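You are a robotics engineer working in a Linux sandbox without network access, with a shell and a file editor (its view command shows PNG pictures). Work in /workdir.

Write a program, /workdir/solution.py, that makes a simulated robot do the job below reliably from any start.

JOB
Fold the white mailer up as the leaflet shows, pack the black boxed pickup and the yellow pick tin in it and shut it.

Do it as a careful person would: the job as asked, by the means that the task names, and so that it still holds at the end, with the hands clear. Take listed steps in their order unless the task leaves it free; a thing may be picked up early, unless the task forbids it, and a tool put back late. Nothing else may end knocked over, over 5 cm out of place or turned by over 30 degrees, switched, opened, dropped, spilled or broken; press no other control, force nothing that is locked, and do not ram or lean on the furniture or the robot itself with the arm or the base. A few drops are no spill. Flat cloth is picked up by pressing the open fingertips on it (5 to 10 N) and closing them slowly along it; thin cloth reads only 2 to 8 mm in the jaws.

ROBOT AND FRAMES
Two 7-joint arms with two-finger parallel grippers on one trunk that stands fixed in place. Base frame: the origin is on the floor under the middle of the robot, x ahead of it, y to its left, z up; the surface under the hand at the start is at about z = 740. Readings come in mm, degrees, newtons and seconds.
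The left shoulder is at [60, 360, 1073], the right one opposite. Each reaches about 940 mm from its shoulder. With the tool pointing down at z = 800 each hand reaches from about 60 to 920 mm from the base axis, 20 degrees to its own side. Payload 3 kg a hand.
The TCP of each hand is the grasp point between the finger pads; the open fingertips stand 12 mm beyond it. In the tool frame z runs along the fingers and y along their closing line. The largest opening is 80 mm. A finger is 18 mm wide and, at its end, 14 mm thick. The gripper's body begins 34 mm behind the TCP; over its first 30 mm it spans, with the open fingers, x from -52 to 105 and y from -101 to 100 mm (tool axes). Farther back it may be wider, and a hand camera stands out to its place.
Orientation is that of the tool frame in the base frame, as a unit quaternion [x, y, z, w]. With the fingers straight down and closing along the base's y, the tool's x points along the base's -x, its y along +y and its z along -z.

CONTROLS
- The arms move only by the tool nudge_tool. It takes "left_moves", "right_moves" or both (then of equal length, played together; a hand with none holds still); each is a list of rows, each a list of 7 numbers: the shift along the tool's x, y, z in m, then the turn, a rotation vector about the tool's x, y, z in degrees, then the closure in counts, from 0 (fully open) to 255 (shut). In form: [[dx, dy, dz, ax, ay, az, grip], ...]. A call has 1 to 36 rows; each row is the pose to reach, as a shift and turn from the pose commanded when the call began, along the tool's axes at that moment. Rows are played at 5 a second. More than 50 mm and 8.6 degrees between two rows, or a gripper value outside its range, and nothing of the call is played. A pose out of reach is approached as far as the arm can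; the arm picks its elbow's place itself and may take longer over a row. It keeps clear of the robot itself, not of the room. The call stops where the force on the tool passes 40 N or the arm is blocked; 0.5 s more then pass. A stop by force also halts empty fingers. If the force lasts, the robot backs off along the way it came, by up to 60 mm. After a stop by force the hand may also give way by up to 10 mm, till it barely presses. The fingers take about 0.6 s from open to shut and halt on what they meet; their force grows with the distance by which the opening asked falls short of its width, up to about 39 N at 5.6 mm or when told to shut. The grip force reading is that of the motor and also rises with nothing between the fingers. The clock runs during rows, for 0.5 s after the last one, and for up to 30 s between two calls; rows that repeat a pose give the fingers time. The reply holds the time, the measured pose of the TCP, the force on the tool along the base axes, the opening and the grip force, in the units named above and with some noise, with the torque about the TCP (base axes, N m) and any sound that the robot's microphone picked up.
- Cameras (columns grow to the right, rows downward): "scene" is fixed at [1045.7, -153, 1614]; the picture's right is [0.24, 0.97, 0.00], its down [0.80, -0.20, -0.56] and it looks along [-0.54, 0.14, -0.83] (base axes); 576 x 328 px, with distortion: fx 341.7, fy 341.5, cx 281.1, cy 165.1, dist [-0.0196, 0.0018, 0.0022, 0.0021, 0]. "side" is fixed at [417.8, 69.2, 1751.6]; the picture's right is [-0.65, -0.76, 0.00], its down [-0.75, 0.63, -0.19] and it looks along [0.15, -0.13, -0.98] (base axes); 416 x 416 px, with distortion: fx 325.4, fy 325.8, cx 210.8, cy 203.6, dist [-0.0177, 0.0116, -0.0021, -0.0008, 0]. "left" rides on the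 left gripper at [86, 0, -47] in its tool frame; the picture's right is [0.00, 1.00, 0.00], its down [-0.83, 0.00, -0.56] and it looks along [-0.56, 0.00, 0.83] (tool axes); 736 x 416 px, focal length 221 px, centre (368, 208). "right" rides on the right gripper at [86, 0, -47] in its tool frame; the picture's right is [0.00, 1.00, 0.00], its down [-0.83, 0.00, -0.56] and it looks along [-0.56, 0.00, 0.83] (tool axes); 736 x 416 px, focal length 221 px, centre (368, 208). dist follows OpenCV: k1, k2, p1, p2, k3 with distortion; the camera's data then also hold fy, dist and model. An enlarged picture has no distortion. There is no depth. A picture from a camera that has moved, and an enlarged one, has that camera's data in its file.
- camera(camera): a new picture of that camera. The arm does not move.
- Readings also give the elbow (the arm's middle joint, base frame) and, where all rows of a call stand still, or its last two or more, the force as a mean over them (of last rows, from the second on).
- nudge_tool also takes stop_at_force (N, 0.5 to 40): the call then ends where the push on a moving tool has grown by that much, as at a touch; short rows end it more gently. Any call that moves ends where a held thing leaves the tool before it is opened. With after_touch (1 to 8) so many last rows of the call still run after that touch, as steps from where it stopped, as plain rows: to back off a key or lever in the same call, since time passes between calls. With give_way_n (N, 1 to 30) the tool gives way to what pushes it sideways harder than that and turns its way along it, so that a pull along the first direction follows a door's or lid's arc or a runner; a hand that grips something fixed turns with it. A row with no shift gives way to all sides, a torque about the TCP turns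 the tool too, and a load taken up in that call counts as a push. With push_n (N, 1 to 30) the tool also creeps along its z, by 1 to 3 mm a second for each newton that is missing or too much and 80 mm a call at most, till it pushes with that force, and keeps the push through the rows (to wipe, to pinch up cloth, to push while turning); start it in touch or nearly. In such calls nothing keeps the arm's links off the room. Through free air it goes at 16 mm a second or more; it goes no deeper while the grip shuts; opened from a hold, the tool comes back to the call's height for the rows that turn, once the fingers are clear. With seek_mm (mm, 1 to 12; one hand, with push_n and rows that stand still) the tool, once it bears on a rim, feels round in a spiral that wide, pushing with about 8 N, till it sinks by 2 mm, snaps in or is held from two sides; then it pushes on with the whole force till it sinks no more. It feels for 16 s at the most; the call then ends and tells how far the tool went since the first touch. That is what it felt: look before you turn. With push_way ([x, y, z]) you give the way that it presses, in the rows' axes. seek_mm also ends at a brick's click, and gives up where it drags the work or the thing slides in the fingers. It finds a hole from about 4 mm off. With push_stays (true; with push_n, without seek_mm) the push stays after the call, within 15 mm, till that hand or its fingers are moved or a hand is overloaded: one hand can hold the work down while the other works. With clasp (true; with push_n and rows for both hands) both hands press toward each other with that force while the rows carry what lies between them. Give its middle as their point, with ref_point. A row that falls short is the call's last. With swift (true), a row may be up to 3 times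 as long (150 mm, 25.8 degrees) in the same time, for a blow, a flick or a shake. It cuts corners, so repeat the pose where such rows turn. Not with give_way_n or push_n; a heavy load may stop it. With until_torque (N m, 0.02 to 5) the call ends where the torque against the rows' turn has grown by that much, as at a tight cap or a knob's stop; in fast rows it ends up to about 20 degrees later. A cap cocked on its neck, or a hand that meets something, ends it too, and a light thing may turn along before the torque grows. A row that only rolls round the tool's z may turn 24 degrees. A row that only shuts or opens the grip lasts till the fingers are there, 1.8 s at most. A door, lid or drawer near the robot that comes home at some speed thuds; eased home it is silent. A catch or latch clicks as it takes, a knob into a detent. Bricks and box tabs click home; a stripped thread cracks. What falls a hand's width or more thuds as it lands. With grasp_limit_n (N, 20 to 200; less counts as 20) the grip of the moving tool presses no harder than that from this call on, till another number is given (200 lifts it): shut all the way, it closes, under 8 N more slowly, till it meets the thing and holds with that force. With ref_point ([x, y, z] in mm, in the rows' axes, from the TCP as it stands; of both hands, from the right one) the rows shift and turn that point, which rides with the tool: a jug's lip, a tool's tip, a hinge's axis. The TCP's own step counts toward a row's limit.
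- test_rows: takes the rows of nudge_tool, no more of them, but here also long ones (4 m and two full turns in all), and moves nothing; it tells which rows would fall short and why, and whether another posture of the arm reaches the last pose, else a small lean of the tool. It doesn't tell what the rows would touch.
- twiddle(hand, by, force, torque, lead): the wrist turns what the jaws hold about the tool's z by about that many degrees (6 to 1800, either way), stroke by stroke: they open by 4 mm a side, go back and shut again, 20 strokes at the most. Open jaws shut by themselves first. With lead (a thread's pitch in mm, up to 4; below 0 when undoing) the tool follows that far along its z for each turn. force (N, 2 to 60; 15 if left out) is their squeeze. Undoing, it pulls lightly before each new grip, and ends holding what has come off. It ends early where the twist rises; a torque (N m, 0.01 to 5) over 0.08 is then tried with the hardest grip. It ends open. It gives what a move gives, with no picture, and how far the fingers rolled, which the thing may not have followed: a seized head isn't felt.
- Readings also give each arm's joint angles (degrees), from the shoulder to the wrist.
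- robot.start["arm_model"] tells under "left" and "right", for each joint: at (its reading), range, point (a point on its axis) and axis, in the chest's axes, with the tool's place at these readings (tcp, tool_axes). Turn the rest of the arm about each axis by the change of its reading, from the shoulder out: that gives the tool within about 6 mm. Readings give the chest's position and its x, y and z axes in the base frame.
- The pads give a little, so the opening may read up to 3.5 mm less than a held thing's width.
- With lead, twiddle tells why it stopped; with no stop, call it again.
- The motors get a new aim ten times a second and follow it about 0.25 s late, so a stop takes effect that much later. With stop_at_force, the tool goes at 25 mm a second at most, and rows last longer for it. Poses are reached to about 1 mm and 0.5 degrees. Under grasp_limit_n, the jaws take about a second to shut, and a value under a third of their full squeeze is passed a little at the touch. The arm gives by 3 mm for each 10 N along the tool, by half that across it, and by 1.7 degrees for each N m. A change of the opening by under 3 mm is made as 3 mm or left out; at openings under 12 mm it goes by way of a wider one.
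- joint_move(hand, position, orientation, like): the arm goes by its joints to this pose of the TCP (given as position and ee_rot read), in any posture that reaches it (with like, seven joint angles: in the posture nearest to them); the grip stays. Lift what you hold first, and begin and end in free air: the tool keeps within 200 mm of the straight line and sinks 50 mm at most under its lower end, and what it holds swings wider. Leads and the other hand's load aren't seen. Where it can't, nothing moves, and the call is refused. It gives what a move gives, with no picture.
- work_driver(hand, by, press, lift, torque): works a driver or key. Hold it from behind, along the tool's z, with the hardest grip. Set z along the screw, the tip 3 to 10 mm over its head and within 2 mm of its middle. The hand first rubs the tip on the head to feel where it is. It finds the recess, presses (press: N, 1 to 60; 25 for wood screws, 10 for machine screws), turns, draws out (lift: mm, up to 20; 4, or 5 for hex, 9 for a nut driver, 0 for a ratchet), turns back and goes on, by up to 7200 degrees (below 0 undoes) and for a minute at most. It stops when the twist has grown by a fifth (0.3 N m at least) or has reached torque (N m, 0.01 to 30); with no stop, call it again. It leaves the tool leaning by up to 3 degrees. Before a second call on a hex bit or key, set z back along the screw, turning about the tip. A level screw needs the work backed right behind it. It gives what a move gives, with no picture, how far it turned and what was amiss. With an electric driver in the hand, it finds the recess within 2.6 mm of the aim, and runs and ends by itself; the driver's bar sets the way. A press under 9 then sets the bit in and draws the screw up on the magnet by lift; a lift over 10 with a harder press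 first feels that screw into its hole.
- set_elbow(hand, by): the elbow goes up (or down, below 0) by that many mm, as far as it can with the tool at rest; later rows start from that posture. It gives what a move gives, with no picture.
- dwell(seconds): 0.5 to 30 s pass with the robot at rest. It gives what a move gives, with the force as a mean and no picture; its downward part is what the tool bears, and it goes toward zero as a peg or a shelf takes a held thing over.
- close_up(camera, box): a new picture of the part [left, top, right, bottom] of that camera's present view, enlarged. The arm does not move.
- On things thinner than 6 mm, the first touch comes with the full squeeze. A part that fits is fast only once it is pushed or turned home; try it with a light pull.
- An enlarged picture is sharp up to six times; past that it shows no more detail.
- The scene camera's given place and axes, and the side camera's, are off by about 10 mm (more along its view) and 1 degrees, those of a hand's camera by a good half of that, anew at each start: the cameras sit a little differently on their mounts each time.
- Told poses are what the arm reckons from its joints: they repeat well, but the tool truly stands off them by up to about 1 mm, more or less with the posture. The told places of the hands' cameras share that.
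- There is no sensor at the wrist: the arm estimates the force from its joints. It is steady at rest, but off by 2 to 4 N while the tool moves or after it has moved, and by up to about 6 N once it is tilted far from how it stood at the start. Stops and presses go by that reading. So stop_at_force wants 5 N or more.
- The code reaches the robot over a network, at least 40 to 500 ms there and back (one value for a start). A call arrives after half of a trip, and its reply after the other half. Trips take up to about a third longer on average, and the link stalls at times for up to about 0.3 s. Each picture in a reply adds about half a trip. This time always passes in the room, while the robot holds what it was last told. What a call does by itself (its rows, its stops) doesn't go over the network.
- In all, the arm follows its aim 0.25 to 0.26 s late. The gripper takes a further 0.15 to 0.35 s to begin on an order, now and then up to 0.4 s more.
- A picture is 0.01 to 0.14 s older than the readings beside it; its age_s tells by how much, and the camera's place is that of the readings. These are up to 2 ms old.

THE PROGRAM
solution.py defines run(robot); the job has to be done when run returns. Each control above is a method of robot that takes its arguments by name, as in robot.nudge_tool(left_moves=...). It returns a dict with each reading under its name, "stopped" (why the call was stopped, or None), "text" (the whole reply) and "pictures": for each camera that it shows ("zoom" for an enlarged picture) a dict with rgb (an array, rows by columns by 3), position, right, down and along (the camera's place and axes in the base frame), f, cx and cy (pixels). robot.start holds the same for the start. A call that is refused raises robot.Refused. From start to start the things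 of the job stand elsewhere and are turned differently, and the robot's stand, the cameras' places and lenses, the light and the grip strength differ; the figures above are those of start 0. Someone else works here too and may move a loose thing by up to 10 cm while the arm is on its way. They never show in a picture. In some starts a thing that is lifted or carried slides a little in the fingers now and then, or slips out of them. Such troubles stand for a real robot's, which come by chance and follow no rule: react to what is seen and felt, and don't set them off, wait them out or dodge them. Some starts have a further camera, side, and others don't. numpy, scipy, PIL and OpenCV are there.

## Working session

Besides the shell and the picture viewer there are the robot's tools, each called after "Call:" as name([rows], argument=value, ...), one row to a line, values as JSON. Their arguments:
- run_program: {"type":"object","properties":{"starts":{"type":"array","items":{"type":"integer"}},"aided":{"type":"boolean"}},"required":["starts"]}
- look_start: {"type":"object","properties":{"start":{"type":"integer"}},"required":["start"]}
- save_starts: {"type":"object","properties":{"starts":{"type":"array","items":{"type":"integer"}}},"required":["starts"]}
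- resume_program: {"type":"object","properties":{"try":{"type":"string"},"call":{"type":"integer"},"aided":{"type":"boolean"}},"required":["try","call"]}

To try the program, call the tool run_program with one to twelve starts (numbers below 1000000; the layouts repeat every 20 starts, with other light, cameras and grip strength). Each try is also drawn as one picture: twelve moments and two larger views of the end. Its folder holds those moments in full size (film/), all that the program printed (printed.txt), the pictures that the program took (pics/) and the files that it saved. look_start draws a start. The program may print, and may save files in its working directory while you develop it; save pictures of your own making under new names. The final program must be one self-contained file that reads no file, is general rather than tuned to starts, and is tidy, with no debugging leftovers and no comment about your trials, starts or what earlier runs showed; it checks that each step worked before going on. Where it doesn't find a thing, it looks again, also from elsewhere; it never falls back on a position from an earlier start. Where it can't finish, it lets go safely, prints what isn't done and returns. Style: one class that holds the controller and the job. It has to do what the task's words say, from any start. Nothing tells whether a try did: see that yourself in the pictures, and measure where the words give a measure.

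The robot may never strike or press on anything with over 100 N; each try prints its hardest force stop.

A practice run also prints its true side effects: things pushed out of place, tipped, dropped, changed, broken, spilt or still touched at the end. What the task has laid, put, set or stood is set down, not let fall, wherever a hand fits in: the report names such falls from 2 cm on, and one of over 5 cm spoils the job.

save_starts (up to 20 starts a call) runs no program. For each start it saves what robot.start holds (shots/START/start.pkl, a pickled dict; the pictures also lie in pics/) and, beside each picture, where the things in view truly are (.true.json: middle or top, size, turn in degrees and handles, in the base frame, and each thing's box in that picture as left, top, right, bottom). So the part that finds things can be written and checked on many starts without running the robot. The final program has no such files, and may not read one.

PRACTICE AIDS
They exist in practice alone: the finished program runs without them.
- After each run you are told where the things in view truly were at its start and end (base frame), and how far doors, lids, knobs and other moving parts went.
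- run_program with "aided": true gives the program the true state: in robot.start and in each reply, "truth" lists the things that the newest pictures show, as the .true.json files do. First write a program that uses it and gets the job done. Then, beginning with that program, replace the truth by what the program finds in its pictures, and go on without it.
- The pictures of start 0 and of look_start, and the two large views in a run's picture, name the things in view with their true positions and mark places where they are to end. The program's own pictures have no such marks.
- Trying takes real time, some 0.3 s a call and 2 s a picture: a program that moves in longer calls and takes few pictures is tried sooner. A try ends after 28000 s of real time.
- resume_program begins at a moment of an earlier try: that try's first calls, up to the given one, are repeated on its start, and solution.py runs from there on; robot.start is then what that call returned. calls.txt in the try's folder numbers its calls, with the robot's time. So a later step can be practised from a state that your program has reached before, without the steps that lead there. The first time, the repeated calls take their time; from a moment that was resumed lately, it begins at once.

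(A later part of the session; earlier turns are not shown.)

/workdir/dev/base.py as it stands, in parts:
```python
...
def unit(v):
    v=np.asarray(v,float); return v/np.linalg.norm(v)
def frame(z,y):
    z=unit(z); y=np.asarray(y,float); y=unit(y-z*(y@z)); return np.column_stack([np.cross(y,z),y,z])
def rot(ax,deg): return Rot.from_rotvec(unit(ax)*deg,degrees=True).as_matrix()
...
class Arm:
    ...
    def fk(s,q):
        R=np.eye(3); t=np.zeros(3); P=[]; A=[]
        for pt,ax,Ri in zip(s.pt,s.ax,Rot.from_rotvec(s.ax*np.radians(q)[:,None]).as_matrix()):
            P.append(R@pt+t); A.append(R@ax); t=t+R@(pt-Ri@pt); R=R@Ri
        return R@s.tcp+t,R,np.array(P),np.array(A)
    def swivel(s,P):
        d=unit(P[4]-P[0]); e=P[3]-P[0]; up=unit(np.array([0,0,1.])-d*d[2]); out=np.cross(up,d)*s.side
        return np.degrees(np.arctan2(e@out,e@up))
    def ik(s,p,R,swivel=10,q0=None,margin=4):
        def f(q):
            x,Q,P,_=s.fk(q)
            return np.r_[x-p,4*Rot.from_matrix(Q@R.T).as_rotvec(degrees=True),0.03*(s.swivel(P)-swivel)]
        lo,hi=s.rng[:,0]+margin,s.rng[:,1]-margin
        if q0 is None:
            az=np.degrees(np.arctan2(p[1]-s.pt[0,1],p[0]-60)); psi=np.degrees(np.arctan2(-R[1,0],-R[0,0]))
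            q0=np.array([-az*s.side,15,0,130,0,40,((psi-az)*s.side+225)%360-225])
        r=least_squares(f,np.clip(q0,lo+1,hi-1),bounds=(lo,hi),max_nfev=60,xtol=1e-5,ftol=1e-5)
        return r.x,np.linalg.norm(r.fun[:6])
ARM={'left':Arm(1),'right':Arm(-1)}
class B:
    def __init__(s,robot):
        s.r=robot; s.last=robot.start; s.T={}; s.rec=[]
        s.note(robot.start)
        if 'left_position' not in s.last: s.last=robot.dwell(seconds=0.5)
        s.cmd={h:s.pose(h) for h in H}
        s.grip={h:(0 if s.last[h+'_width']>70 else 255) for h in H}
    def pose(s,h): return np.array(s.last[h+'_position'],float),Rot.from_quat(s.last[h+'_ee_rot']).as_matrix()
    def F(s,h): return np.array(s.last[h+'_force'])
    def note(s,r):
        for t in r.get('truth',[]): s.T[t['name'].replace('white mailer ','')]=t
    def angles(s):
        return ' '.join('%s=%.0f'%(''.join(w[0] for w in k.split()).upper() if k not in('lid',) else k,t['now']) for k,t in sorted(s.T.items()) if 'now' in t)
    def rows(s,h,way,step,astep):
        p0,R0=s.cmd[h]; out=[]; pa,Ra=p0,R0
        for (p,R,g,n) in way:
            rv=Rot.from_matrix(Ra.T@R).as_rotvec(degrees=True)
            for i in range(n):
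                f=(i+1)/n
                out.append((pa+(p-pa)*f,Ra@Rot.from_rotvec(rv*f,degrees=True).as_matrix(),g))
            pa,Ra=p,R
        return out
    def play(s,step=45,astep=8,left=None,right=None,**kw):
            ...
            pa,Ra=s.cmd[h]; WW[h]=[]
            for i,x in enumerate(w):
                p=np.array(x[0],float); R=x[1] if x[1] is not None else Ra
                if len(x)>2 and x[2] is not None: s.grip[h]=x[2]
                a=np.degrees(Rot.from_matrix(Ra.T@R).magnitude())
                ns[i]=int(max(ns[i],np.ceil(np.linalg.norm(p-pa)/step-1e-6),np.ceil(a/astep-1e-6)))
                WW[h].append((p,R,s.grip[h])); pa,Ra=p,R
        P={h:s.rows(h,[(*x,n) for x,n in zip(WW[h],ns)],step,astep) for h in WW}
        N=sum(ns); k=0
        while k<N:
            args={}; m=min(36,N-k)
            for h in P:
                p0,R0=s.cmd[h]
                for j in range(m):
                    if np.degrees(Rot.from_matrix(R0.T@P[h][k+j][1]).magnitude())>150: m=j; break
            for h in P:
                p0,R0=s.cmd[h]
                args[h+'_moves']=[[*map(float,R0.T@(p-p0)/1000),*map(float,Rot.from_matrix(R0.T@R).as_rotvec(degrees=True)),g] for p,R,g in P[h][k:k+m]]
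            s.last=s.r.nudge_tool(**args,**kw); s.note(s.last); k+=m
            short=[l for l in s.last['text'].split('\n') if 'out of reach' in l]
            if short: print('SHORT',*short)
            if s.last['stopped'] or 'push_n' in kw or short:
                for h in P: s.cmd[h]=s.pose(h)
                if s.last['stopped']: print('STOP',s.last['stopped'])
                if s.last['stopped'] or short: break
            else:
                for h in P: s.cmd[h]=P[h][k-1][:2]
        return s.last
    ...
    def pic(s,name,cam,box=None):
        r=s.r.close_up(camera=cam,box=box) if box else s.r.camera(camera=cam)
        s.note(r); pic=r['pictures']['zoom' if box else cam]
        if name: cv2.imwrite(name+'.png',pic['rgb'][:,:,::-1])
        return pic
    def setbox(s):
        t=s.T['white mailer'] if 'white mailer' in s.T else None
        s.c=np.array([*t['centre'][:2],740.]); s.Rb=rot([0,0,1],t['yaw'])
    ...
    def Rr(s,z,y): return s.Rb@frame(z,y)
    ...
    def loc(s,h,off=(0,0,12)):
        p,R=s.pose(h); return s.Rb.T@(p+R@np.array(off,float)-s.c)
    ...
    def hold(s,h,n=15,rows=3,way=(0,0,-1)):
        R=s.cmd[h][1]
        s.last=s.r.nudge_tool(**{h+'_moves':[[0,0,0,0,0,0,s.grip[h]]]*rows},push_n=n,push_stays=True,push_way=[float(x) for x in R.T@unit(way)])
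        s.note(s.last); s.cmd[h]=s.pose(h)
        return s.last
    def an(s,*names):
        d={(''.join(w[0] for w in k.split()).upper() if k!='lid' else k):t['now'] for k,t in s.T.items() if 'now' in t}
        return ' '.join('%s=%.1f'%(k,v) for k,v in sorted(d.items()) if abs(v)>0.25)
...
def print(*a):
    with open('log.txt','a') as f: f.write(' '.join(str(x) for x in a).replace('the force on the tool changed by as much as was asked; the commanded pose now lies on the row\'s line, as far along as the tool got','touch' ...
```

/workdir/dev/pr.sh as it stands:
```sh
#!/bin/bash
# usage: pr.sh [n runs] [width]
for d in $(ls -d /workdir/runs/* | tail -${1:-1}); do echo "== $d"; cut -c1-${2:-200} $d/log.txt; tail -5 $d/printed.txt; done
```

```bash
cd /workdir
python3 - <<'EOF'
s=open('/workdir/dev/base.py').read()
a=s.index("    def ik(s,p,R"); b=s.index("ARM={'left'")
s=s[:a]+'''    def ik(s,p,R,swivel=10,q0=None,margin=4):
        def f(q):
            x,Q,P,_=s.fk(q)
            return np.r_[x-p,4*Rot.from_matrix(Q@R.T).as_rotvec(degrees=True),0.03*(s.swivel(P)-swivel)]
        lo,hi=s.rng[:,0]+margin,s.rng[:,1]-margin
        az=np.degrees(np.arctan2(p[1]-s.pt[0,1],p[0]-60)); psi=np.degrees(np.arctan2(-R[1,0],-R[0,0]))
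        q7=((psi-az)*s.side+225)%360-225
        seeds=[q0] if q0 is not None else [np.array([-az*s.side,15,0,130,j5,40,j7]) for j5,j7 in((0,q7),(-50,q7+50),(50,q7-50),(-50,q7+410),(50,q7-410))]
        best=None
        for q in seeds:
            r=least_squares(f,np.clip(q,lo+1,hi-1),bounds=(lo,hi),max_nfev=40,xtol=1e-4,ftol=1e-4)
            e=np.linalg.norm(r.fun[:6]); c=e*20+abs(r.fun[6])/0.03+0.3*abs(r.x[4])+np.maximum(0,20-np.minimum(r.x-lo,hi-r.x)).sum()
            if best is None or c<best[0]: best=(c,r.x,e)
            if c<18: break
        return best[1:]
HAND=np.array([[-20,20,-103,103,-100,-34],[-32,32,-100,100,-112,-85],[-53,-20,-18,18,-82,-42],[72,112,-15,15,-82,-46],[20,72,-10,10,-95,-70],[-40,40,-40,40,-260,-100],[-25,25,40,90,-155,-115]],float)
def boxes(width):
    w=width/2
    return np.vstack([HAND,[[-8.7,8.7,w,w+13.5,-10,11.6],[-8.7,8.7,-w-13.5,-w,-10,11.6],[-10,10,w,w+22,-34,-10],[-10,10,-w-22,-w,-34,-10]]])
def boxpts(B):
    out=[]
    for b in B:
        g=np.stack(np.meshgrid(*[np.linspace(b[2*i],b[2*i+1],max(2,int((b[2*i+1]-b[2*i])/12)+1)) for i in range(3)],indexing='ij'),-1).reshape(-1,3)
        out.append(g[(np.isclose(g,b[::2])|np.isclose(g,b[1::2])).sum(1)>=2])
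    return np.vstack(out)
def sdf(B,X):
    d=np.maximum(B[:,::2]-X[:,None],X[:,None]-B[:,1::2])
    return (np.linalg.norm(np.maximum(d,0),axis=2)+np.minimum(d.max(2),0)).min(1)
def gap(a,b):
    "a,b=(p,R,width)"
    f=lambda a,b: sdf(boxes(b[2]),(boxpts(boxes(a[2]))@a[1].T+a[0]-b[0])@b[1]).min()
    return min(f(a,b),f(b,a))
'''+s[b:]
s=s.replace("        N=sum(ns); k=0\n","""        N=sum(ns); k=0
        at=lambda h,i:(*(P[h][i][:2] if h in P else s.cmd[h]),80*(1-s.grip[h]/255))
        near=[i for i in range(0,N,2) if np.linalg.norm(at('left',i)[0]-at('right',i)[0])<300]
        g=min([gap(at('left',i),at('right',i)) for i in near]+[99])
        if g<8: print('GAP %.0f'%g)
        if g<-3: raise RuntimeError('hands would collide')
""")
s=s.replace("if short: print('SHORT',*short)","if short: print('SHORT',short[0][-110:],s.q('left'),s.q('right'))")
s=s.replace("if s.last['stopped']: print('STOP',s.last['stopped'])","if s.last['stopped'] and 'as much as was asked' not in s.last['stopped']: print('STOP',s.last['stopped'])")
open('/workdir/dev/base.py','w').write(s)
EOF
cat > dev/ops.py <<'EOF'
UP=np.array([0,0,1.]); TH=2.7
OTHER={'left':'right','right':'left'}; SIDE={'left':-1,'right':1}
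def V(u,v,w=0): return np.array([u,v,w],float)
def counts(width): return float(np.clip(255*(1-width/80),0,255))
def aim(x,lean=0,toward=None):
    "box-frame orientation: fingers down, camera along x, hand leaning toward `toward`"
    R=frame(-UP,np.cross(-UP,x))
    return rot(np.cross(UP,x if toward is None else toward),lean)@R if lean else R
class O(B):
    def W(s,pt,R,off=(0,0,11.6),grip=None):
        R=s.Rb@R; return (s.c+s.Rb@np.asarray(pt,float)-R@np.array(off,float),R,grip)
    def mv(s,h,way,**kw): return s.play(**{h:way},**kw)
    def log(s,t,h,off=(0,0,11.6)):
        m=s.T['white mailer']; o=OTHER[h]
        print(t,s.loc(h,off),'F',s.Rb.T@s.F(h),s.an(),'| H',s.Rb.T@s.F(o),'| d',(s.Rb.T@(np.array(m['centre'])-s.c)).round(),m['yaw'],m['tilt'])
    def station(s,h): return np.array([np.clip(s.c[0],400,480),s.c[1]-300*SIDE[h],1010.])
    def rise(s,h,z=1010,away=None):
        p,R=s.cmd[h]; way=[]
        if away is not None: p=p+s.Rb@away; way.append((p,R))
        way.append((np.array([p[0],p[1],max(z,p[2])]),R)); s.mv(h,way)
    def park(s,h,away=None):
        p,R=s.cmd[h]; way=[]
        if away is not None: p=p+s.Rb@away; way.append((p,R))
        st=s.station(h); s.mv(h,way+[(np.array([p[0],p[1],max(p[2],st[2]-60)]),R),(st,R)])
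    def enter(s,h,pose,away=V(0,0,0),height=None):
        "from the station to just above a pose"
        p,R,g=pose; q,e=ARM[h].ik(p,R)
        st=s.station(h); top=p+s.Rb@away; top[2]=height or st[2]-60
        for x in (top,(top+st)/2,st): q,e2=ARM[h].ik(x,R,q0=q); e=max(e,e2)
        if e>1: print('IK',h,e,q)
        s.last=s.r.joint_move(hand=h,position=[float(x) for x in st],orientation=[float(x) for x in Rot.from_matrix(R).as_quat()],like=[float(x) for x in q])
        s.note(s.last); s.cmd[h]=(st,R)
        low=p+s.Rb@away
        s.mv(h,[(top,R,g),(low,R,g),(p,R,g)])
        print('at',h,s.q(h))
    def press(s,h,pt,R,width,n=18,toward=V(0,0,0),enter=True,away=V(0,0,0)):
        off=(8.7,0,11.6); g=counts(width)
        if enter: s.enter(h,s.W(pt+10*UP,R,off,g),away=away)
        else: s.mv(h,[s.W(pt+10*UP,R,off,g)])
        s.mv(h,[s.W(pt-3*UP,R,off,g)],step=2,stop_at_force=6)
        s.hold(h,n,way=s.Rb@(0.2*toward-UP))
    def lift(s,h,Q,n,o,e,top,cam_out=True,lean=12,verbose=True,hold=None,away=V(0,0,0)):
        "Q: point on the edge, n: its outward normal; o,e: point on the crease, flap's direction"
        R0=aim(n if cam_out else -n); off=(-8.7 if cam_out else 8.7,0,11.6); ax=np.cross(e,UP); L=(Q-o)@e
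        def T(pt,yaw=0,roll=0,ln=0):
            return s.W(pt+n*13.5*np.sin(np.radians(abs(yaw))),rot(np.cross(UP,n),ln)@rot(UP,yaw)@rot(-n,roll)@R0,off,255)
        s.enter(h,T(Q-12*n+12*UP),away=away)
        s.mv(h,[T(Q-12*n-2*UP)],step=2,stop_at_force=6); w0=s.loc(h,off)[2]-TH+0.9
        s.mv(h,[T(Q-12*n+(w0+6)*UP),T(Q+5*n+(w0+6)*UP,7),T(Q+5*n+w0*UP,7)],step=5)
        s.log('low w0=%.1f'%w0,h,off)
        s.mv(h,[T(Q-6*n+w0*UP,7)],step=1,stop_at_force=5)
        d=(s.loc(h,off)-Q)@n-13.5*np.sin(np.radians(7)); Q=Q+d*n; s.log('edge %.1f'%d,h,off)
        P=Q-2.5*n+w0*UP
        s.mv(h,[T(P,7),T(P,7)]); s.log('in',h,off)
        s.mv(h,[T(P+2.1*UP,7,-9)]*2+[T(P+2.1*UP,0,-9),T(P+2.1*UP,-7,-9),T(P+2.1*UP,-7,0)],astep=3); s.log('walk',h,off)
        def arc(a):
            hh=L*np.sin(np.radians(a)); k=np.clip((hh-6)/9,0,1)
            E=o+rot(ax,a)@(Q-o); inw=rot(ax,a)@n; inw=n*(inw@n)+UP*inw[2]*0.5
            return T(E-2.5*inw+(w0-4.2-max(0,a-30)*0.15)*UP,-7*(1-k),0,lean*k)
        a0=np.degrees(np.arcsin(6/L))
        for a in (np.arange(20,top+1,10) if verbose else [top]):
            s.mv(h,[arc(x) for x in np.linspace(a0,a,int((a-a0)*np.pi/180*L/3)+2)[1:]]+[arc(a)]*2); a0=a
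            s.log('arc%d'%a,h,off)
        s.mv(h,[T(o+rot(ax,a)@(Q-o)+6*n-7*UP,0,0,lean) for a in np.linspace(top,15,8)]); s.log('rest',h,off)
    def fold_pose(s,Q,o,e,a,R,off,over=12):
        "finger against the flap standing at angle a"
        ax=np.cross(e,UP); M=rot(ax,a); hinge=o+UP*TH/2
        E=hinge+M@(Q-o-UP*TH/2); f=-R[:,2]; f=unit(f-ax*(f@ax)); d=M@e
        pt=E-over*(f if (f@(M@UP))>0 else d)
        return s.W(pt,R,off,255)
EOF
cat > dev/mk.sh <<'EOF'
#!/bin/bash
cd /workdir; cat dev/base.py dev/ops.py - > solution.py; python3 -m py_compile solution.py
EOF
sh dev/mk.sh <<'EOF'
def run(robot):
    b=O(robot); b.setbox()
    for h in H: b.rise(h); b.park(h)
    # front P1
    b.press('left',V(-12,-20,TH),aim(V(0,1),15),50,toward=V(0,-1))
    b.lift('right',V(30,-112.5),V(0,-1),V(0,-54),V(0,-1),60,away=V(0,-40))
    b.park('right',away=V(0,-20)); b.park('left')
    # back P1
    b.press('left',V(-5,10,TH),aim(V(-1,0),15),70,toward=V(0,1))
    n=unit(V(17,49))
    b.lift('right',V(97,203.2),n,V(0,54),V(0,1),50,cam_out=False,lean=0)
    b.pic('scene','scene')
    b.park('right',away=V(0,15)); b.park('left'); b.pic('scene2','scene'); b.log('end','right')
EOF
```

```text
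(no output)
```

Call:
run_program(starts=[1], aided=true)

```text
start 1: the program ran to its end; ended at 84 s after 43 calls; force stops 0; side effects: none; picture: runs/039_start1/film.png
truly, at the start (base frame, mm): white mailer middle [405.0, 94.0, 741.0], turned -86.0 degrees; black boxed pickup middle [483.0, 349.0, 749.0], turned -71.0 degrees; white mailer inside top [409.0, 94.0, 743.0], turned -86.0 degrees; yellow pick tin middle [458.0, -303.0, 748.0], turned -120.0 degrees; white mailer right back ear middle [494.0, -9.0, 741.0], turned to 0.0 degrees (shut 90.0, open 0.0); white mailer left inner wall middle [393.0, 276.0, 741.0], turned to 0.0 degrees (shut 90.0, open 0.0); white mailer right lid wing middle [577.0, 6.0, 741.0], turned to 0.0 degrees (shut 90.0, open 0.0); white mailer left back ear middle [480.0, 207.0, 741.0], turned to 0.0 degrees (shut 90.0, open 0.0); white mailer right inner wall middle [417.0, -89.0, 741.0], turned to 0.0 degrees (shut 90.0, open 0.0); white mailer left wall top middle [395.0, 244.0, 741.0], turned to 0.0 degrees (shut 90.0, open 0.0); white mailer right wall top middle [415.0, -57.0, 741.0], turned to 0.0 degrees (shut 90.0, open 0.0); white mailer left outer wall middle [397.0, 211.0, 741.0], turned to -0.0 degrees (shut 90.0, open 0.0); white mailer right outer wall middle [413.0, -24.0, 741.0], turned to -0.0 degrees (shut 90.0, open 0.0); white mailer left lid wing middle [564.0, 203.0, 741.0], turned to 0.0 degrees (shut 90.0, open 0.0); white mailer back wall middle [488.0, 99.0, 741.0], turned to -0.0 degrees (shut 90.0, open 0.0); white mailer left front ear middle [316.0, 196.0, 741.0], turned to -0.0 degrees (shut 90.0, open 0.0)
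truly, at the end (base frame, mm): white mailer middle [405.0, 94.0, 742.0], turned -86.0 degrees; black boxed pickup middle [483.0, 349.0, 749.0], turned -71.0 degrees; white mailer inside top [409.0, 94.0, 743.0], turned -86.0 degrees; yellow pick tin middle [458.0, -303.0, 748.0], turned -120.0 degrees; white mailer left inner wall middle [393.0, 277.0, 742.0], turned to -0.0 degrees (shut 90.0, open 0.0); white mailer right inner wall middle [416.0, -89.0, 742.0], turned to -0.0 degrees (shut 90.0, open 0.0); white mailer left wall top middle [395.0, 244.0, 742.0], turned to -0.0 degrees (shut 90.0, open 0.0); white mailer right wall top middle [414.0, -57.0, 742.0], turned to -0.0 degrees (shut 90.0, open 0.0); white mailer left outer wall middle [397.0, 212.0, 742.0], turned to 0.0 degrees (shut 90.0, open 0.0); white mailer right outer wall middle [412.0, -24.0, 742.0], turned to 0.0 degrees (shut 90.0, open 0.0); white mailer left back ear middle [480.0, 207.0, 742.0], turned to 0.0 degrees (shut 90.0, open 0.0); white mailer right front ear middle [329.0, -20.0, 742.0], turned to 0.0 degrees (shut 90.0, open 0.0); white mailer left front ear middle [316.0, 197.0, 742.0], turned to 0.0 degrees (shut 90.0, open 0.0); white mailer right back ear middle [493.0, -10.0, 742.0], turned to 0.0 degrees (shut 90.0, open 0.0); white mailer left lid wing middle [564.0, 202.0, 742.0], turned to 0.0 degrees (shut 90.0, open 0.0); white mailer right lid wing middle [576.0, 6.0, 742.0], turned to 1.2 degrees (shut 90.0, open 0.0)
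truly, parts that move: white mailer right back ear turns from 90 (shut) to 0 (open) degrees: 0 at the start, 0 to 0 on the way, 0 at the end; white mailer left inner wall turns from 90 (shut) to 0 (open) degrees: 0 at the start, 0 to 0 on the way, -0 at the end; white mailer right lid wing turns from 90 (shut) to 0 (open) degrees: 0 at the start, -0.1 to 3.9 on the way, 1.2 at the end; white mailer left back ear turns from 90 (shut) to 0 (open) degrees: 0 at the start, 0 to 0 on the way, 0 at the end; white mailer right inner wall turns from 90 (shut) to 0 (open) degrees: 0 at the start, 0 to 0 on the way, -0 at the end; white mailer left wall top turns from 90 (shut) to 0 (open) degrees: 0 at the start, 0 to 0 on the way, -0 at the end; white mailer right wall top turns from 90 (shut) to 0 (open) degrees: 0 at the start, 0 to 0 on the way, -0 at the end; white mailer left outer wall turns from 90 (shut) to 0 (open) degrees: -0 at the start, -0 to -0 on the way, 0 at the end
```

```bash
cd /workdir; sh dev/pr.sh 1 220
```

```text
== /workdir/runs/039_start1
at left [  36.9   21.2    0.8  144.1   21.3   27.6 -158.4] sw=0
GAP 5
SHORT ached as far as the arm can: row 4 (row 4: the arm would meet the other arm; short by 31.0 mm and 0.0 degrees) [  36.6   22.9    1.4  143.8   21.6   26.  -158.6] sw=1 [ 50.1 -19.8  -5.3 154.1  -2.4  45.9  42.9] sw=
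at right [ 50.1 -19.8  -5.3 154.1  -2.4  45.9  42.9] sw=2
GAP 5
SHORT oached as far as the arm can: row 2 (row 2: the arm would meet the other arm; short by 4.0 mm and 0.0 degrees) [  36.6   22.9    1.4  143.8   21.6   26.  -158.6] sw=1 [ 50.1 -19.9  -5.4 154.1  -2.3  45.9  42.8] sw=
SHORT oached as far as the arm can: row 1 (row 1: the arm would meet the other arm; short by 5.0 mm and 0.0 degrees) [  36.6   22.9    1.4  143.8   21.6   26.  -158.6] sw=1 [ 50.1 -19.9  -5.4 154.1  -2.3  45.9  42.8] sw=
low w0=228.4 [172.9 -72.8 230.2] F [ 1.8  0.1 -0.2]  | H [-3.9 -3.5 18.5] | d [0. 0. 1.] -86.0 0
SHORT oached as far as the arm can: row 4 (row 4: the arm would meet the other arm; short by 4.0 mm and 0.0 degrees) [  36.6   22.9    1.4  143.8   21.6   26.  -158.6] sw=1 [ 50.1 -19.9  -5.4 154.1  -2.3  45.9  42.8] sw=
edge -41.3 [172.9 -72.8 230.2] F [ 1.8  0.2 -0.2]  | H [-3.8 -3.4 18.5] | d [0. 0. 1.] -86.0 0
SHORT ached as far as the arm can: row 1 (row 1: the arm would meet the other arm; short by 35.0 mm and 2.0 degrees) [  36.6   22.9    1.4  143.8   21.6   26.  -158.6] sw=1 [ 50.1 -19.9  -5.4 154.1  -2.3  45.9  42.8] sw=
in [172.9 -72.8 230.2] F [ 1.8  0.2 -0.2]  | H [-3.9 -3.4 18.5] | d [0. 0. 1.] -86.0 0
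SHORT ached as far as the arm can: row 1 (row 1: the arm would meet the other arm; short by 36.0 mm and 3.0 degrees) [  36.6   22.9    1.4  143.8   21.6   26.  -158.6] sw=1 [ 50.1 -19.9  -5.4 154.1  -2.3  45.9  42.8] sw=
walk [172.8 -72.8 230.2] F [ 1.8  0.2 -0.2]  | H [-4.  -3.5 18.4] | d [0. 0. 1.] -86.0 0
SHORT ached as far as the arm can: row 1 (row 1: the arm would meet the other arm; short by 36.0 mm and 2.0 degrees) [  36.6   22.9    1.4  143.8   21.6   26.  -158.6] sw=1 [ 50.1 -19.9  -5.4 154.1  -2.3  45.9  42.8] sw=
arc20 [172.9 -72.8 230.2] F [ 1.7  0.2 -0.3]  | H [-4.  -3.5 18.5] | d [0. 0. 1.] -86.0 0
SHORT ached as far as the arm can: row 1 (row 1: the arm would meet the other arm; short by 36.0 mm and 3.0 degrees) [  36.6   22.9    1.4  143.8   21.6   26.  -158.6] sw=1 [ 50.1 -19.9  -5.4 154.1  -2.3  45.9  42.8] sw=
arc30 [172.9 -72.8 230.2] F [ 1.8  0.3 -0.2]  | H [-3.7 -3.4 18.5] | d [0. 0. 1.] -86.0 0
SHORT ached as far as the arm can: row 1 (row 1: the arm would meet the other arm; short by 36.0 mm and 3.0 degrees) [  36.6   22.9    1.4  143.8   21.6   26.  -158.6] sw=1 [ 50.1 -19.9  -5.4 154.1  -2.3  45.9  42.8] sw=
arc40 [172.9 -72.8 230.2] F [ 1.8  0.3 -0.2]  | H [-3.8 -3.4 18.5] | d [0. 0. 1.] -86.0 0
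SHORT ached as far as the arm can: row 1 (row 1: the arm would meet the other arm; short by 36.0 mm and 3.0 degrees) [  36.6   22.9    1.4  143.8   21.6   26.  -158.6] sw=1 [ 50.1 -19.9  -5.4 154.1  -2.3  45.9  42.8] sw=
arc50 [172.9 -72.8 230.2] F [ 1.8  0.3 -0.3]  | H [-3.7 -3.4 18.5] | d [0. 0. 1.] -86.0 0
SHORT ached as far as the arm can: row 1 (row 1: the arm would meet the other arm; short by 36.0 mm and 3.0 degrees) [  36.6   22.9    1.4  143.8   21.6   26.  -158.6] sw=1 [ 50.1 -19.9  -5.4 154.1  -2.3  45.9  42.8] sw=
arc60 [172.9 -72.8 230.2] F [ 1.8  0.3 -0.2]  | H [-3.7 -3.4 18.5] | d [0. 0. 1.] -86.0 0
GAP -0
SHORT ached as far as the arm can: row 1 (row 1: the arm would meet the other arm; short by 44.0 mm and 2.0 degrees) [  36.6   22.9    1.4  143.8   21.6   26.  -158.6] sw=1 [ 50.1 -19.9  -5.4 154.1  -2.3  45.9  42.8] sw=
rest [172.9 -72.8 230.2] F [ 1.9  0.2 -0.3]  | H [-3.9 -3.5 18.5] | d [0. 0. 1.] -86.0 0
at left [  22.4   24.7   19.1  144.5   60.6    3.6 -107.1] sw=8
at right [ 13.1  49.4  22.9  96.8 -27.6  39.5  65.4] sw=17
low w0=1.9 [ 98.4 209.4   1.3] F [ 1.6  0.2 -1.3]  | H [-1.7 -5.6 18.2] | d [0. 0. 1.] -86.0 0
edge 1.0 [ 96.9 206.1   2.1] F [ 1.   3.1 -1.2] lid=0.3 | H [-1.7 -5.6 18.1] | d [0. 0. 1.] -86.0 0
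in [ 97.3 205.3   1.6] F [ 0.4  7.1 -1.1]  | H [-1.6 -5.9 18.2] | d [0. 0. 1.] -86.0 0
walk [ 98.3 204.2   3.5] F [ 3.6  4.3 -0.5] RLW=3.9 lid=1.0 | H [-1.4 -5.7 17.7] | d [0. 0. 1.] -86.0 0
arc20 [ 96.4 192.4  48.4] F [ 1.1  2.  -2.2] RLW=1.2 | H [-1.6 -5.4 17.7] | d [0. 0. 1.] -86.0 0
arc30 [ 96.7 181.8  72.1] F [ 2.   1.5 -1.3] RLW=1.2 | H [-1.8 -5.5 17.6] | d [0. 0. 1.] -86.0 0
arc40 [ 97.2 167.2  91.3] F [ 1.9  0.5 -0.4] RLW=1.2 | H [-1.8 -5.4 17.8] | d [0. 0. 1.] -86.0 0
arc50 [ 97.  148.8 108.6] F [ 1.1  1.5 -1.4] RLW=1.2 | H [-1.8 -5.3 17.7] | d [0. 0. 1.] -86.0 0
rest [ 99.4 204.6  31.3] F [0.5 0.1 0.3] RLW=1.2 | H [-1.4 -5.4 17.5] | d [0. 0. 1.] -86.0 0
end [299.7 -19.7 257.8] F [0.9 1.9 0.2] RLW=1.2 | H [ 0.  -1.4  0.1] | d [0. 0. 2.] -86.0 0
```

```bash
cd /workdir
python3 - <<'EOF'
s=open('/workdir/dev/base.py').read()
s=s.replace("if short: print('SHORT',short[0][-110:],s.q('left'),s.q('right'))","if short: print('SHORT',short[0][-90:],s.q('left'),s.q('right')); raise RuntimeError('short')")
open('/workdir/dev/base.py','w').write(s)
s=open('/workdir/dev/ops.py').read()
a=s.index("    def park("); b=s.index("    def press(")
s=s[:a]+'''    def park(s,h,away=None,height=0):
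        p,R=s.cmd[h]; way=[]
        if away is not None: p=p+s.Rb@away; way.append((p,R))
        st=s.station(h); z=max(p[2],740+height)
        if height: way+=[(np.array([p[0],p[1],z]),R),(np.array([st[0],st[1],z]),R)]
        else: way.append((np.array([p[0],p[1],max(p[2],st[2]-60)]),R))
        s.mv(h,way+[(st,R)])
    def enter(s,h,pose,away=V(0,0,0),height=90):
        "from the station to just above a pose"
        p,R,g=pose; q,e=ARM[h].ik(p,R)
        st=s.station(h); low=p+s.Rb@away; top=low.copy(); top[2]=z=max(low[2],740+height); out=np.array([st[0],st[1],z])
        for x in (top,(top+out)/2,out,st): q,e2=ARM[h].ik(x,R,q0=q); e=max(e,e2)
        if e>1: print('IK',h,e,q)
        s.last=s.r.joint_move(hand=h,position=[float(x) for x in st],orientation=[float(x) for x in Rot.from_matrix(R).as_quat()],like=[float(x) for x in q])
        s.note(s.last); s.cmd[h]=(st,R)
        s.mv(h,[(out,R,g),(top,R,g),(low,R,g),(p,R,g)])
        print('at',h,s.q(h))
'''+s[b:]
s=s.replace("""        s.mv(h,[T(P+2.1*UP,7,-9)]*2+[T(P+2.1*UP,0,-9),T(P+2.1*UP,-7,-9),T(P+2.1*UP,-7,0)],astep=3); s.log('walk',h,off)
""","""        s.pic(None,h)
        s.mv(h,[T(P+2.1*UP,7,-9)]*2,astep=3); s.log('roll',h,off)
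        s.mv(h,[T(P+2.1*UP,0,-9),T(P+2.1*UP,-7,-9)],astep=3); s.log('switch',h,off)
        s.mv(h,[T(P+2.1*UP,-7,0)],astep=3); s.log('walk',h,off)
""")
s=s.replace("np.arange(20,top+1,10) if verbose","[a0*1.5,a0*2,a0*3,*np.arange(20,top+1,10)] if verbose")
open('/workdir/dev/ops.py','w').write(s)
EOF
sh dev/mk.sh <<'EOF'
def run(robot):
    b=O(robot); b.setbox()
    for h in H: b.rise(h); b.park(h)
    # front P1
    b.press('left',V(-14,-14,TH),aim(V(0,1),15),50,toward=V(0,-1))
    b.lift('right',V(32,-112.5),V(0,-1),V(0,-54),V(0,-1),60,away=V(0,-30))
    b.park('right',away=V(0,-20),height=90); b.park('left')
    # back P1
    b.press('left',V(-5,10,TH),aim(V(-1,0),15),70,toward=V(0,1))
    n=unit(V(17,49))
    b.lift('right',V(97,203.2),n,V(0,54),V(0,1),50,cam_out=False,lean=0)
    b.pic('scene','scene')
    b.park('right',away=V(0,15)); b.park('left'); b.pic('scene2','scene'); b.log('end','right')
EOF
```

```text
(no output)
```

Call:
run_program(starts=[1], aided=true)

```text
start 1: the program crashed; ended at 22 s after 10 calls; force stops 0; side effects: mailer is still touched; picture: runs/040_start1/film.png
truly, at the start (base frame, mm): white mailer middle [405.0, 94.0, 741.0], turned -86.0 degrees; black boxed pickup middle [483.0, 349.0, 749.0], turned -71.0 degrees; white mailer inside top [409.0, 94.0, 743.0], turned -86.0 degrees; yellow pick tin middle [458.0, -303.0, 748.0], turned -120.0 degrees; white mailer right back ear middle [494.0, -9.0, 741.0], turned to 0.0 degrees (shut 90.0, open 0.0); white mailer left inner wall middle [393.0, 276.0, 741.0], turned to 0.0 degrees (shut 90.0, open 0.0); white mailer right lid wing middle [577.0, 6.0, 741.0], turned to 0.0 degrees (shut 90.0, open 0.0); white mailer left back ear middle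 [480.0, 207.0, 741.0], turned to 0.0 degrees (shut 90.0, open 0.0); white mailer right inner wall middle [417.0, -89.0, 741.0], turned to 0.0 degrees (shut 90.0, open 0.0); white mailer left wall top middle [395.0, 244.0, 741.0], turned to 0.0 degrees (shut 90.0, open 0.0); white mailer right wall top middle [415.0, -57.0, 741.0], turned to 0.0 degrees (shut 90.0, open 0.0); white mailer left outer wall middle [397.0, 211.0, 741.0], turned to -0.0 degrees (shut 90.0, open 0.0); white mailer right outer wall middle [413.0, -24.0, 741.0], turned to -0.0 degrees (shut 90.0, open 0.0); white mailer left lid wing middle [564.0, 203.0, 741.0], turned to 0.0 degrees (shut 90.0, open 0.0); white mailer back wall middle [488.0, 99.0, 741.0], turned to -0.0 degrees (shut 90.0, open 0.0); white mailer left front ear middle [316.0, 196.0, 741.0], turned to -0.0 degrees (shut 90.0, open 0.0)
truly, at the end (base frame, mm): white mailer middle [405.0, 94.0, 741.0], turned -86.0 degrees; black boxed pickup middle [483.0, 349.0, 749.0], turned -71.0 degrees; white mailer inside top [409.0, 94.0, 743.0], turned -86.0 degrees; yellow pick tin middle [458.0, -303.0, 748.0], turned -120.0 degrees; white mailer front wall middle [322.0, 88.0, 741.0], turned to 0.0 degrees (shut 90.0, open 0.0); white mailer right front ear middle [330.0, -20.0, 742.0], turned to 0.0 degrees (shut 90.0, open 0.0); white mailer back wall middle [488.0, 99.0, 741.0], turned to 0.0 degrees (shut 90.0, open 0.0); white mailer left outer wall middle [397.0, 211.0, 741.0], turned to 0.0 degrees (shut 90.0, open 0.0); white mailer left front ear middle [316.0, 196.0, 741.0], turned to 0.0 degrees (shut 90.0, open 0.0); white mailer right wall top middle [415.0, -57.0, 741.0], turned to -0.0 degrees (shut 90.0,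 open 0.0); white mailer right outer wall middle [413.0, -24.0, 741.0], turned to 0.0 degrees (shut 90.0, open 0.0); white mailer right inner wall middle [417.0, -89.0, 742.0], turned to -0.0 degrees (shut 90.0, open 0.0); white mailer left wall top middle [395.0, 244.0, 741.0], turned to -0.0 degrees (shut 90.0, open 0.0); white mailer left back ear middle [480.0, 207.0, 742.0], turned to 0.0 degrees (shut 90.0, open 0.0); white mailer right back ear middle [494.0, -9.0, 742.0], turned to 0.0 degrees (shut 90.0, open 0.0); white mailer left inner wall middle [393.0, 276.0, 741.0], turned to -0.0 degrees (shut 90.0, open 0.0)
truly, parts that move: white mailer right back ear turns from 90 (shut) to 0 (open) degrees: 0 at the start, 0 to 0 on the way, 0 at the end; white mailer left inner wall turns from 90 (shut) to 0 (open) degrees: 0 at the start, 0 to 0 on the way, -0 at the end; white mailer right lid wing turns from 90 (shut) to 0 (open) degrees: 0 at the start, 0 to 0 on the way, 0 at the end; white mailer left back ear turns from 90 (shut) to 0 (open) degrees: 0 at the start, 0 to 0 on the way, 0 at the end; white mailer right inner wall turns from 90 (shut) to 0 (open) degrees: 0 at the start, 0 to 0 on the way, -0 at the end; white mailer left wall top turns from 90 (shut) to 0 (open) degrees: 0 at the start, 0 to 0 on the way, -0 at the end; white mailer right wall top turns from 90 (shut) to 0 (open) degrees: 0 at the start, 0 to 0 on the way, -0 at the end; white mailer left outer wall turns from 90 (shut) to 0 (open) degrees: -0 at the start, -0 to -0 on the way, 0 at the end
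Traceback (most recent call last):
  File "solution.py", line 240, in run
    b.lift('right',V(32,-112.5),V(0,-1),V(0,-54),V(0,-1),60,away=V(0,-30))
    ~~~~~~^^^^^^^^^^^^^^^^^^^^^^^^^^^^^^^^^^^^^^^^^^^^^^^^^^^^^^^^^^^^^^^^
  File "solution.py", line 208, in lift
    s.enter(h,T(Q-12*n+12*UP),away=away)
    ~~~~~~~^^^^^^^^^^^^^^^^^^^^^^^^^^^^^
  File "solution.py", line 195, in enter
    s.mv(h,[(out,R,g),(top,R,g),(low,R,g),(p,R,g)])
    ~~~~^^^^^^^^^^^^^^^^^^^^^^^^^^^^^^^^^^^^^^^^^^^
  File "solution.py", line 171, in mv
    def mv(s,h,way,**kw): return s.play(**{h:way},**kw)
                                 ~~~~~~^^^^^^^^^^^^^^^^
  File "solution.py", line 111, in play
    if short: print('SHORT',short[0][-90:],s.q('left'),s.q('right')); raise RuntimeError('short')
                                                                      ^^^^^^^^^^^^^^^^^^^^^^^^^^^
RuntimeError: short
```

```bash
cd /workdir; sh dev/pr.sh 1 220
```

```text
== /workdir/runs/040_start1
at left [  15.3   22.7   18.7  144.1    4.1   26.4 -146.6] sw=7
SHORT arm can: row 9 (row 9: the arm would meet the other arm; short by 43.0 mm and 0.0 degrees) [  15.6   24.4   18.1  143.8    3.2   24.7 -146.1] sw=8 [ 57.4   6.7  -8.4 155.6   2.3  17.8  42.9] sw=-1
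                                 ~~~~~~^^^^^^^^^^^^^^^^
  File "solution.py", line 111, in play
    if short: print('SHORT',short[0][-90:],s.q('left'),s.q('right')); raise RuntimeError('short')
                                                                      ^^^^^^^^^^^^^^^^^^^^^^^^^^^
RuntimeError: short
```

```bash
cd /workdir; cat > /tmp/a.py <<'EOF'
import pickle,numpy as np,sys,time
sys.path.insert(0,'dev')
from base import *
import builtins; print=builtins.print
D=pickle.load(open('runs/038_start9/arms.pkl','rb'))
D+=[(True,np.array([36.6,22.9,1.4,143.8,21.6,26,-158.6]),np.array([50.1,-19.8,-5.3,154.1,-2.4,45.9,42.9])),(True,np.array([15.6,24.4,18.1,143.8,3.2,24.7,-146.1]),np.array([57.4,6.7,-8.4,155.6,2.3,17.8,42.9]))]
pickle.dump(D,open('dev/arms.pkl','wb'))
def seg(a,b,n=8): return a+(b-a)*np.linspace(0,1,n)[:,None]
def fr(h,q):
    p,R,P,A=ARM[h].fk(q); f=A[4]*-ARM[h].side; y=A[5]
    return p,R,P[4],np.column_stack([np.cross(y,f),y,f])
for short,ql,qr in D:
    if not short: continue
    pl,Rl,Wl,Fl=fr('left',ql); pr,Rr,Wr,Fr=fr('right',qr)
    print('tcp',pl.round(),pr.round(),'wr',Wl.round(),Wr.round())
    print('  right l7 in left5',((seg(pr-Rr[:,2]*250,pr-Rr[:,2]*110,2)-Wl)@Fl).round().tolist(),'right W',((Wr-Wl)@Fl).round())
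    print('  left l7 in right5',((seg(pl-Rl[:,2]*250,pl-Rl[:,2]*110,2)-Wr)@Fr).round().tolist(),'left W',((Wl-Wr)@Fr).round())
EOF
python3 /tmp/a.py
```

```text
tcp [449. -69. 847.] [ 365. -197.  852.] wr [ 415.   13. 1054.] [ 289. -150. 1059.]
  right l7 in left5 [[-175.0, -190.0, 88.0], [-83.0, -155.0, 188.0]] right W [ -82. -179.   59.]
  left l7 in right5 [[11.0, 183.0, 14.0], [-52.0, 148.0, 134.0]] left W [ 70. 171.  91.]
tcp [415.   4. 851.] [530. -63. 849.] wr [ 367.   95. 1051.] [ 528. -140. 1061.]
  right l7 in left5 [[-197.0, 186.0, 88.0], [-124.0, 136.0, 196.0]] right W [-232.  104.  129.]
  left l7 in right5 [[-5.0, 213.0, 20.0], [85.0, 166.0, 116.0]] left W [  2. 266. 102.]
tcp [360. -40. 837.] [ 511. -155.  864.] wr [ 315.   36. 1044.] [ 450. -218. 1071.]
  right l7 in left5 [[-266.0, 72.0, 55.0], [-204.0, 72.0, 180.0]] right W [-268.  -12.  104.]
  left l7 in right5 [[-64.0, 188.0, 22.0], [14.0, 189.0, 139.0]] left W [-60. 273.  71.]
tcp [379. -23. 853.] [ 298. -116.  846.] wr [ 426.   88. 1043.] [ 240.  -47. 1053.]
  right l7 in left5 [[-53.0, -165.0, 216.0], [78.0, -116.0, 231.0]] right W [   9. -182.  141.]
  left l7 in right5 [[-13.0, 207.0, -22.0], [-78.0, 153.0, 89.0]] left W [ 32. 219.  64.]
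tcp [378. 103. 756.] [336. -84. 981.] wr [350. 134. 977.] [ 277. -148. 1189.]
  right l7 in left5 [[-99.0, -234.0, -217.0], [-69.0, -222.0, -81.0]] right W [ -50. -309. -177.]
  left l7 in right5 [[-73.0, 54.0, 347.0], [42.0, 78.0, 423.0]] left W [-27. 139. 330.]
tcp [386. 106. 757.] [327. -60. 830.] wr [364. 154. 975.] [ 266. -123. 1037.]
  right l7 in left5 [[-85.0, -217.0, -58.0], [-56.0, -197.0, 78.0]] right W [ -52. -295.   -9.]
  left l7 in right5 [[-269.0, 27.0, 127.0], [-203.0, 52.0, 248.0]] left W [-237.  119.  140.]
```

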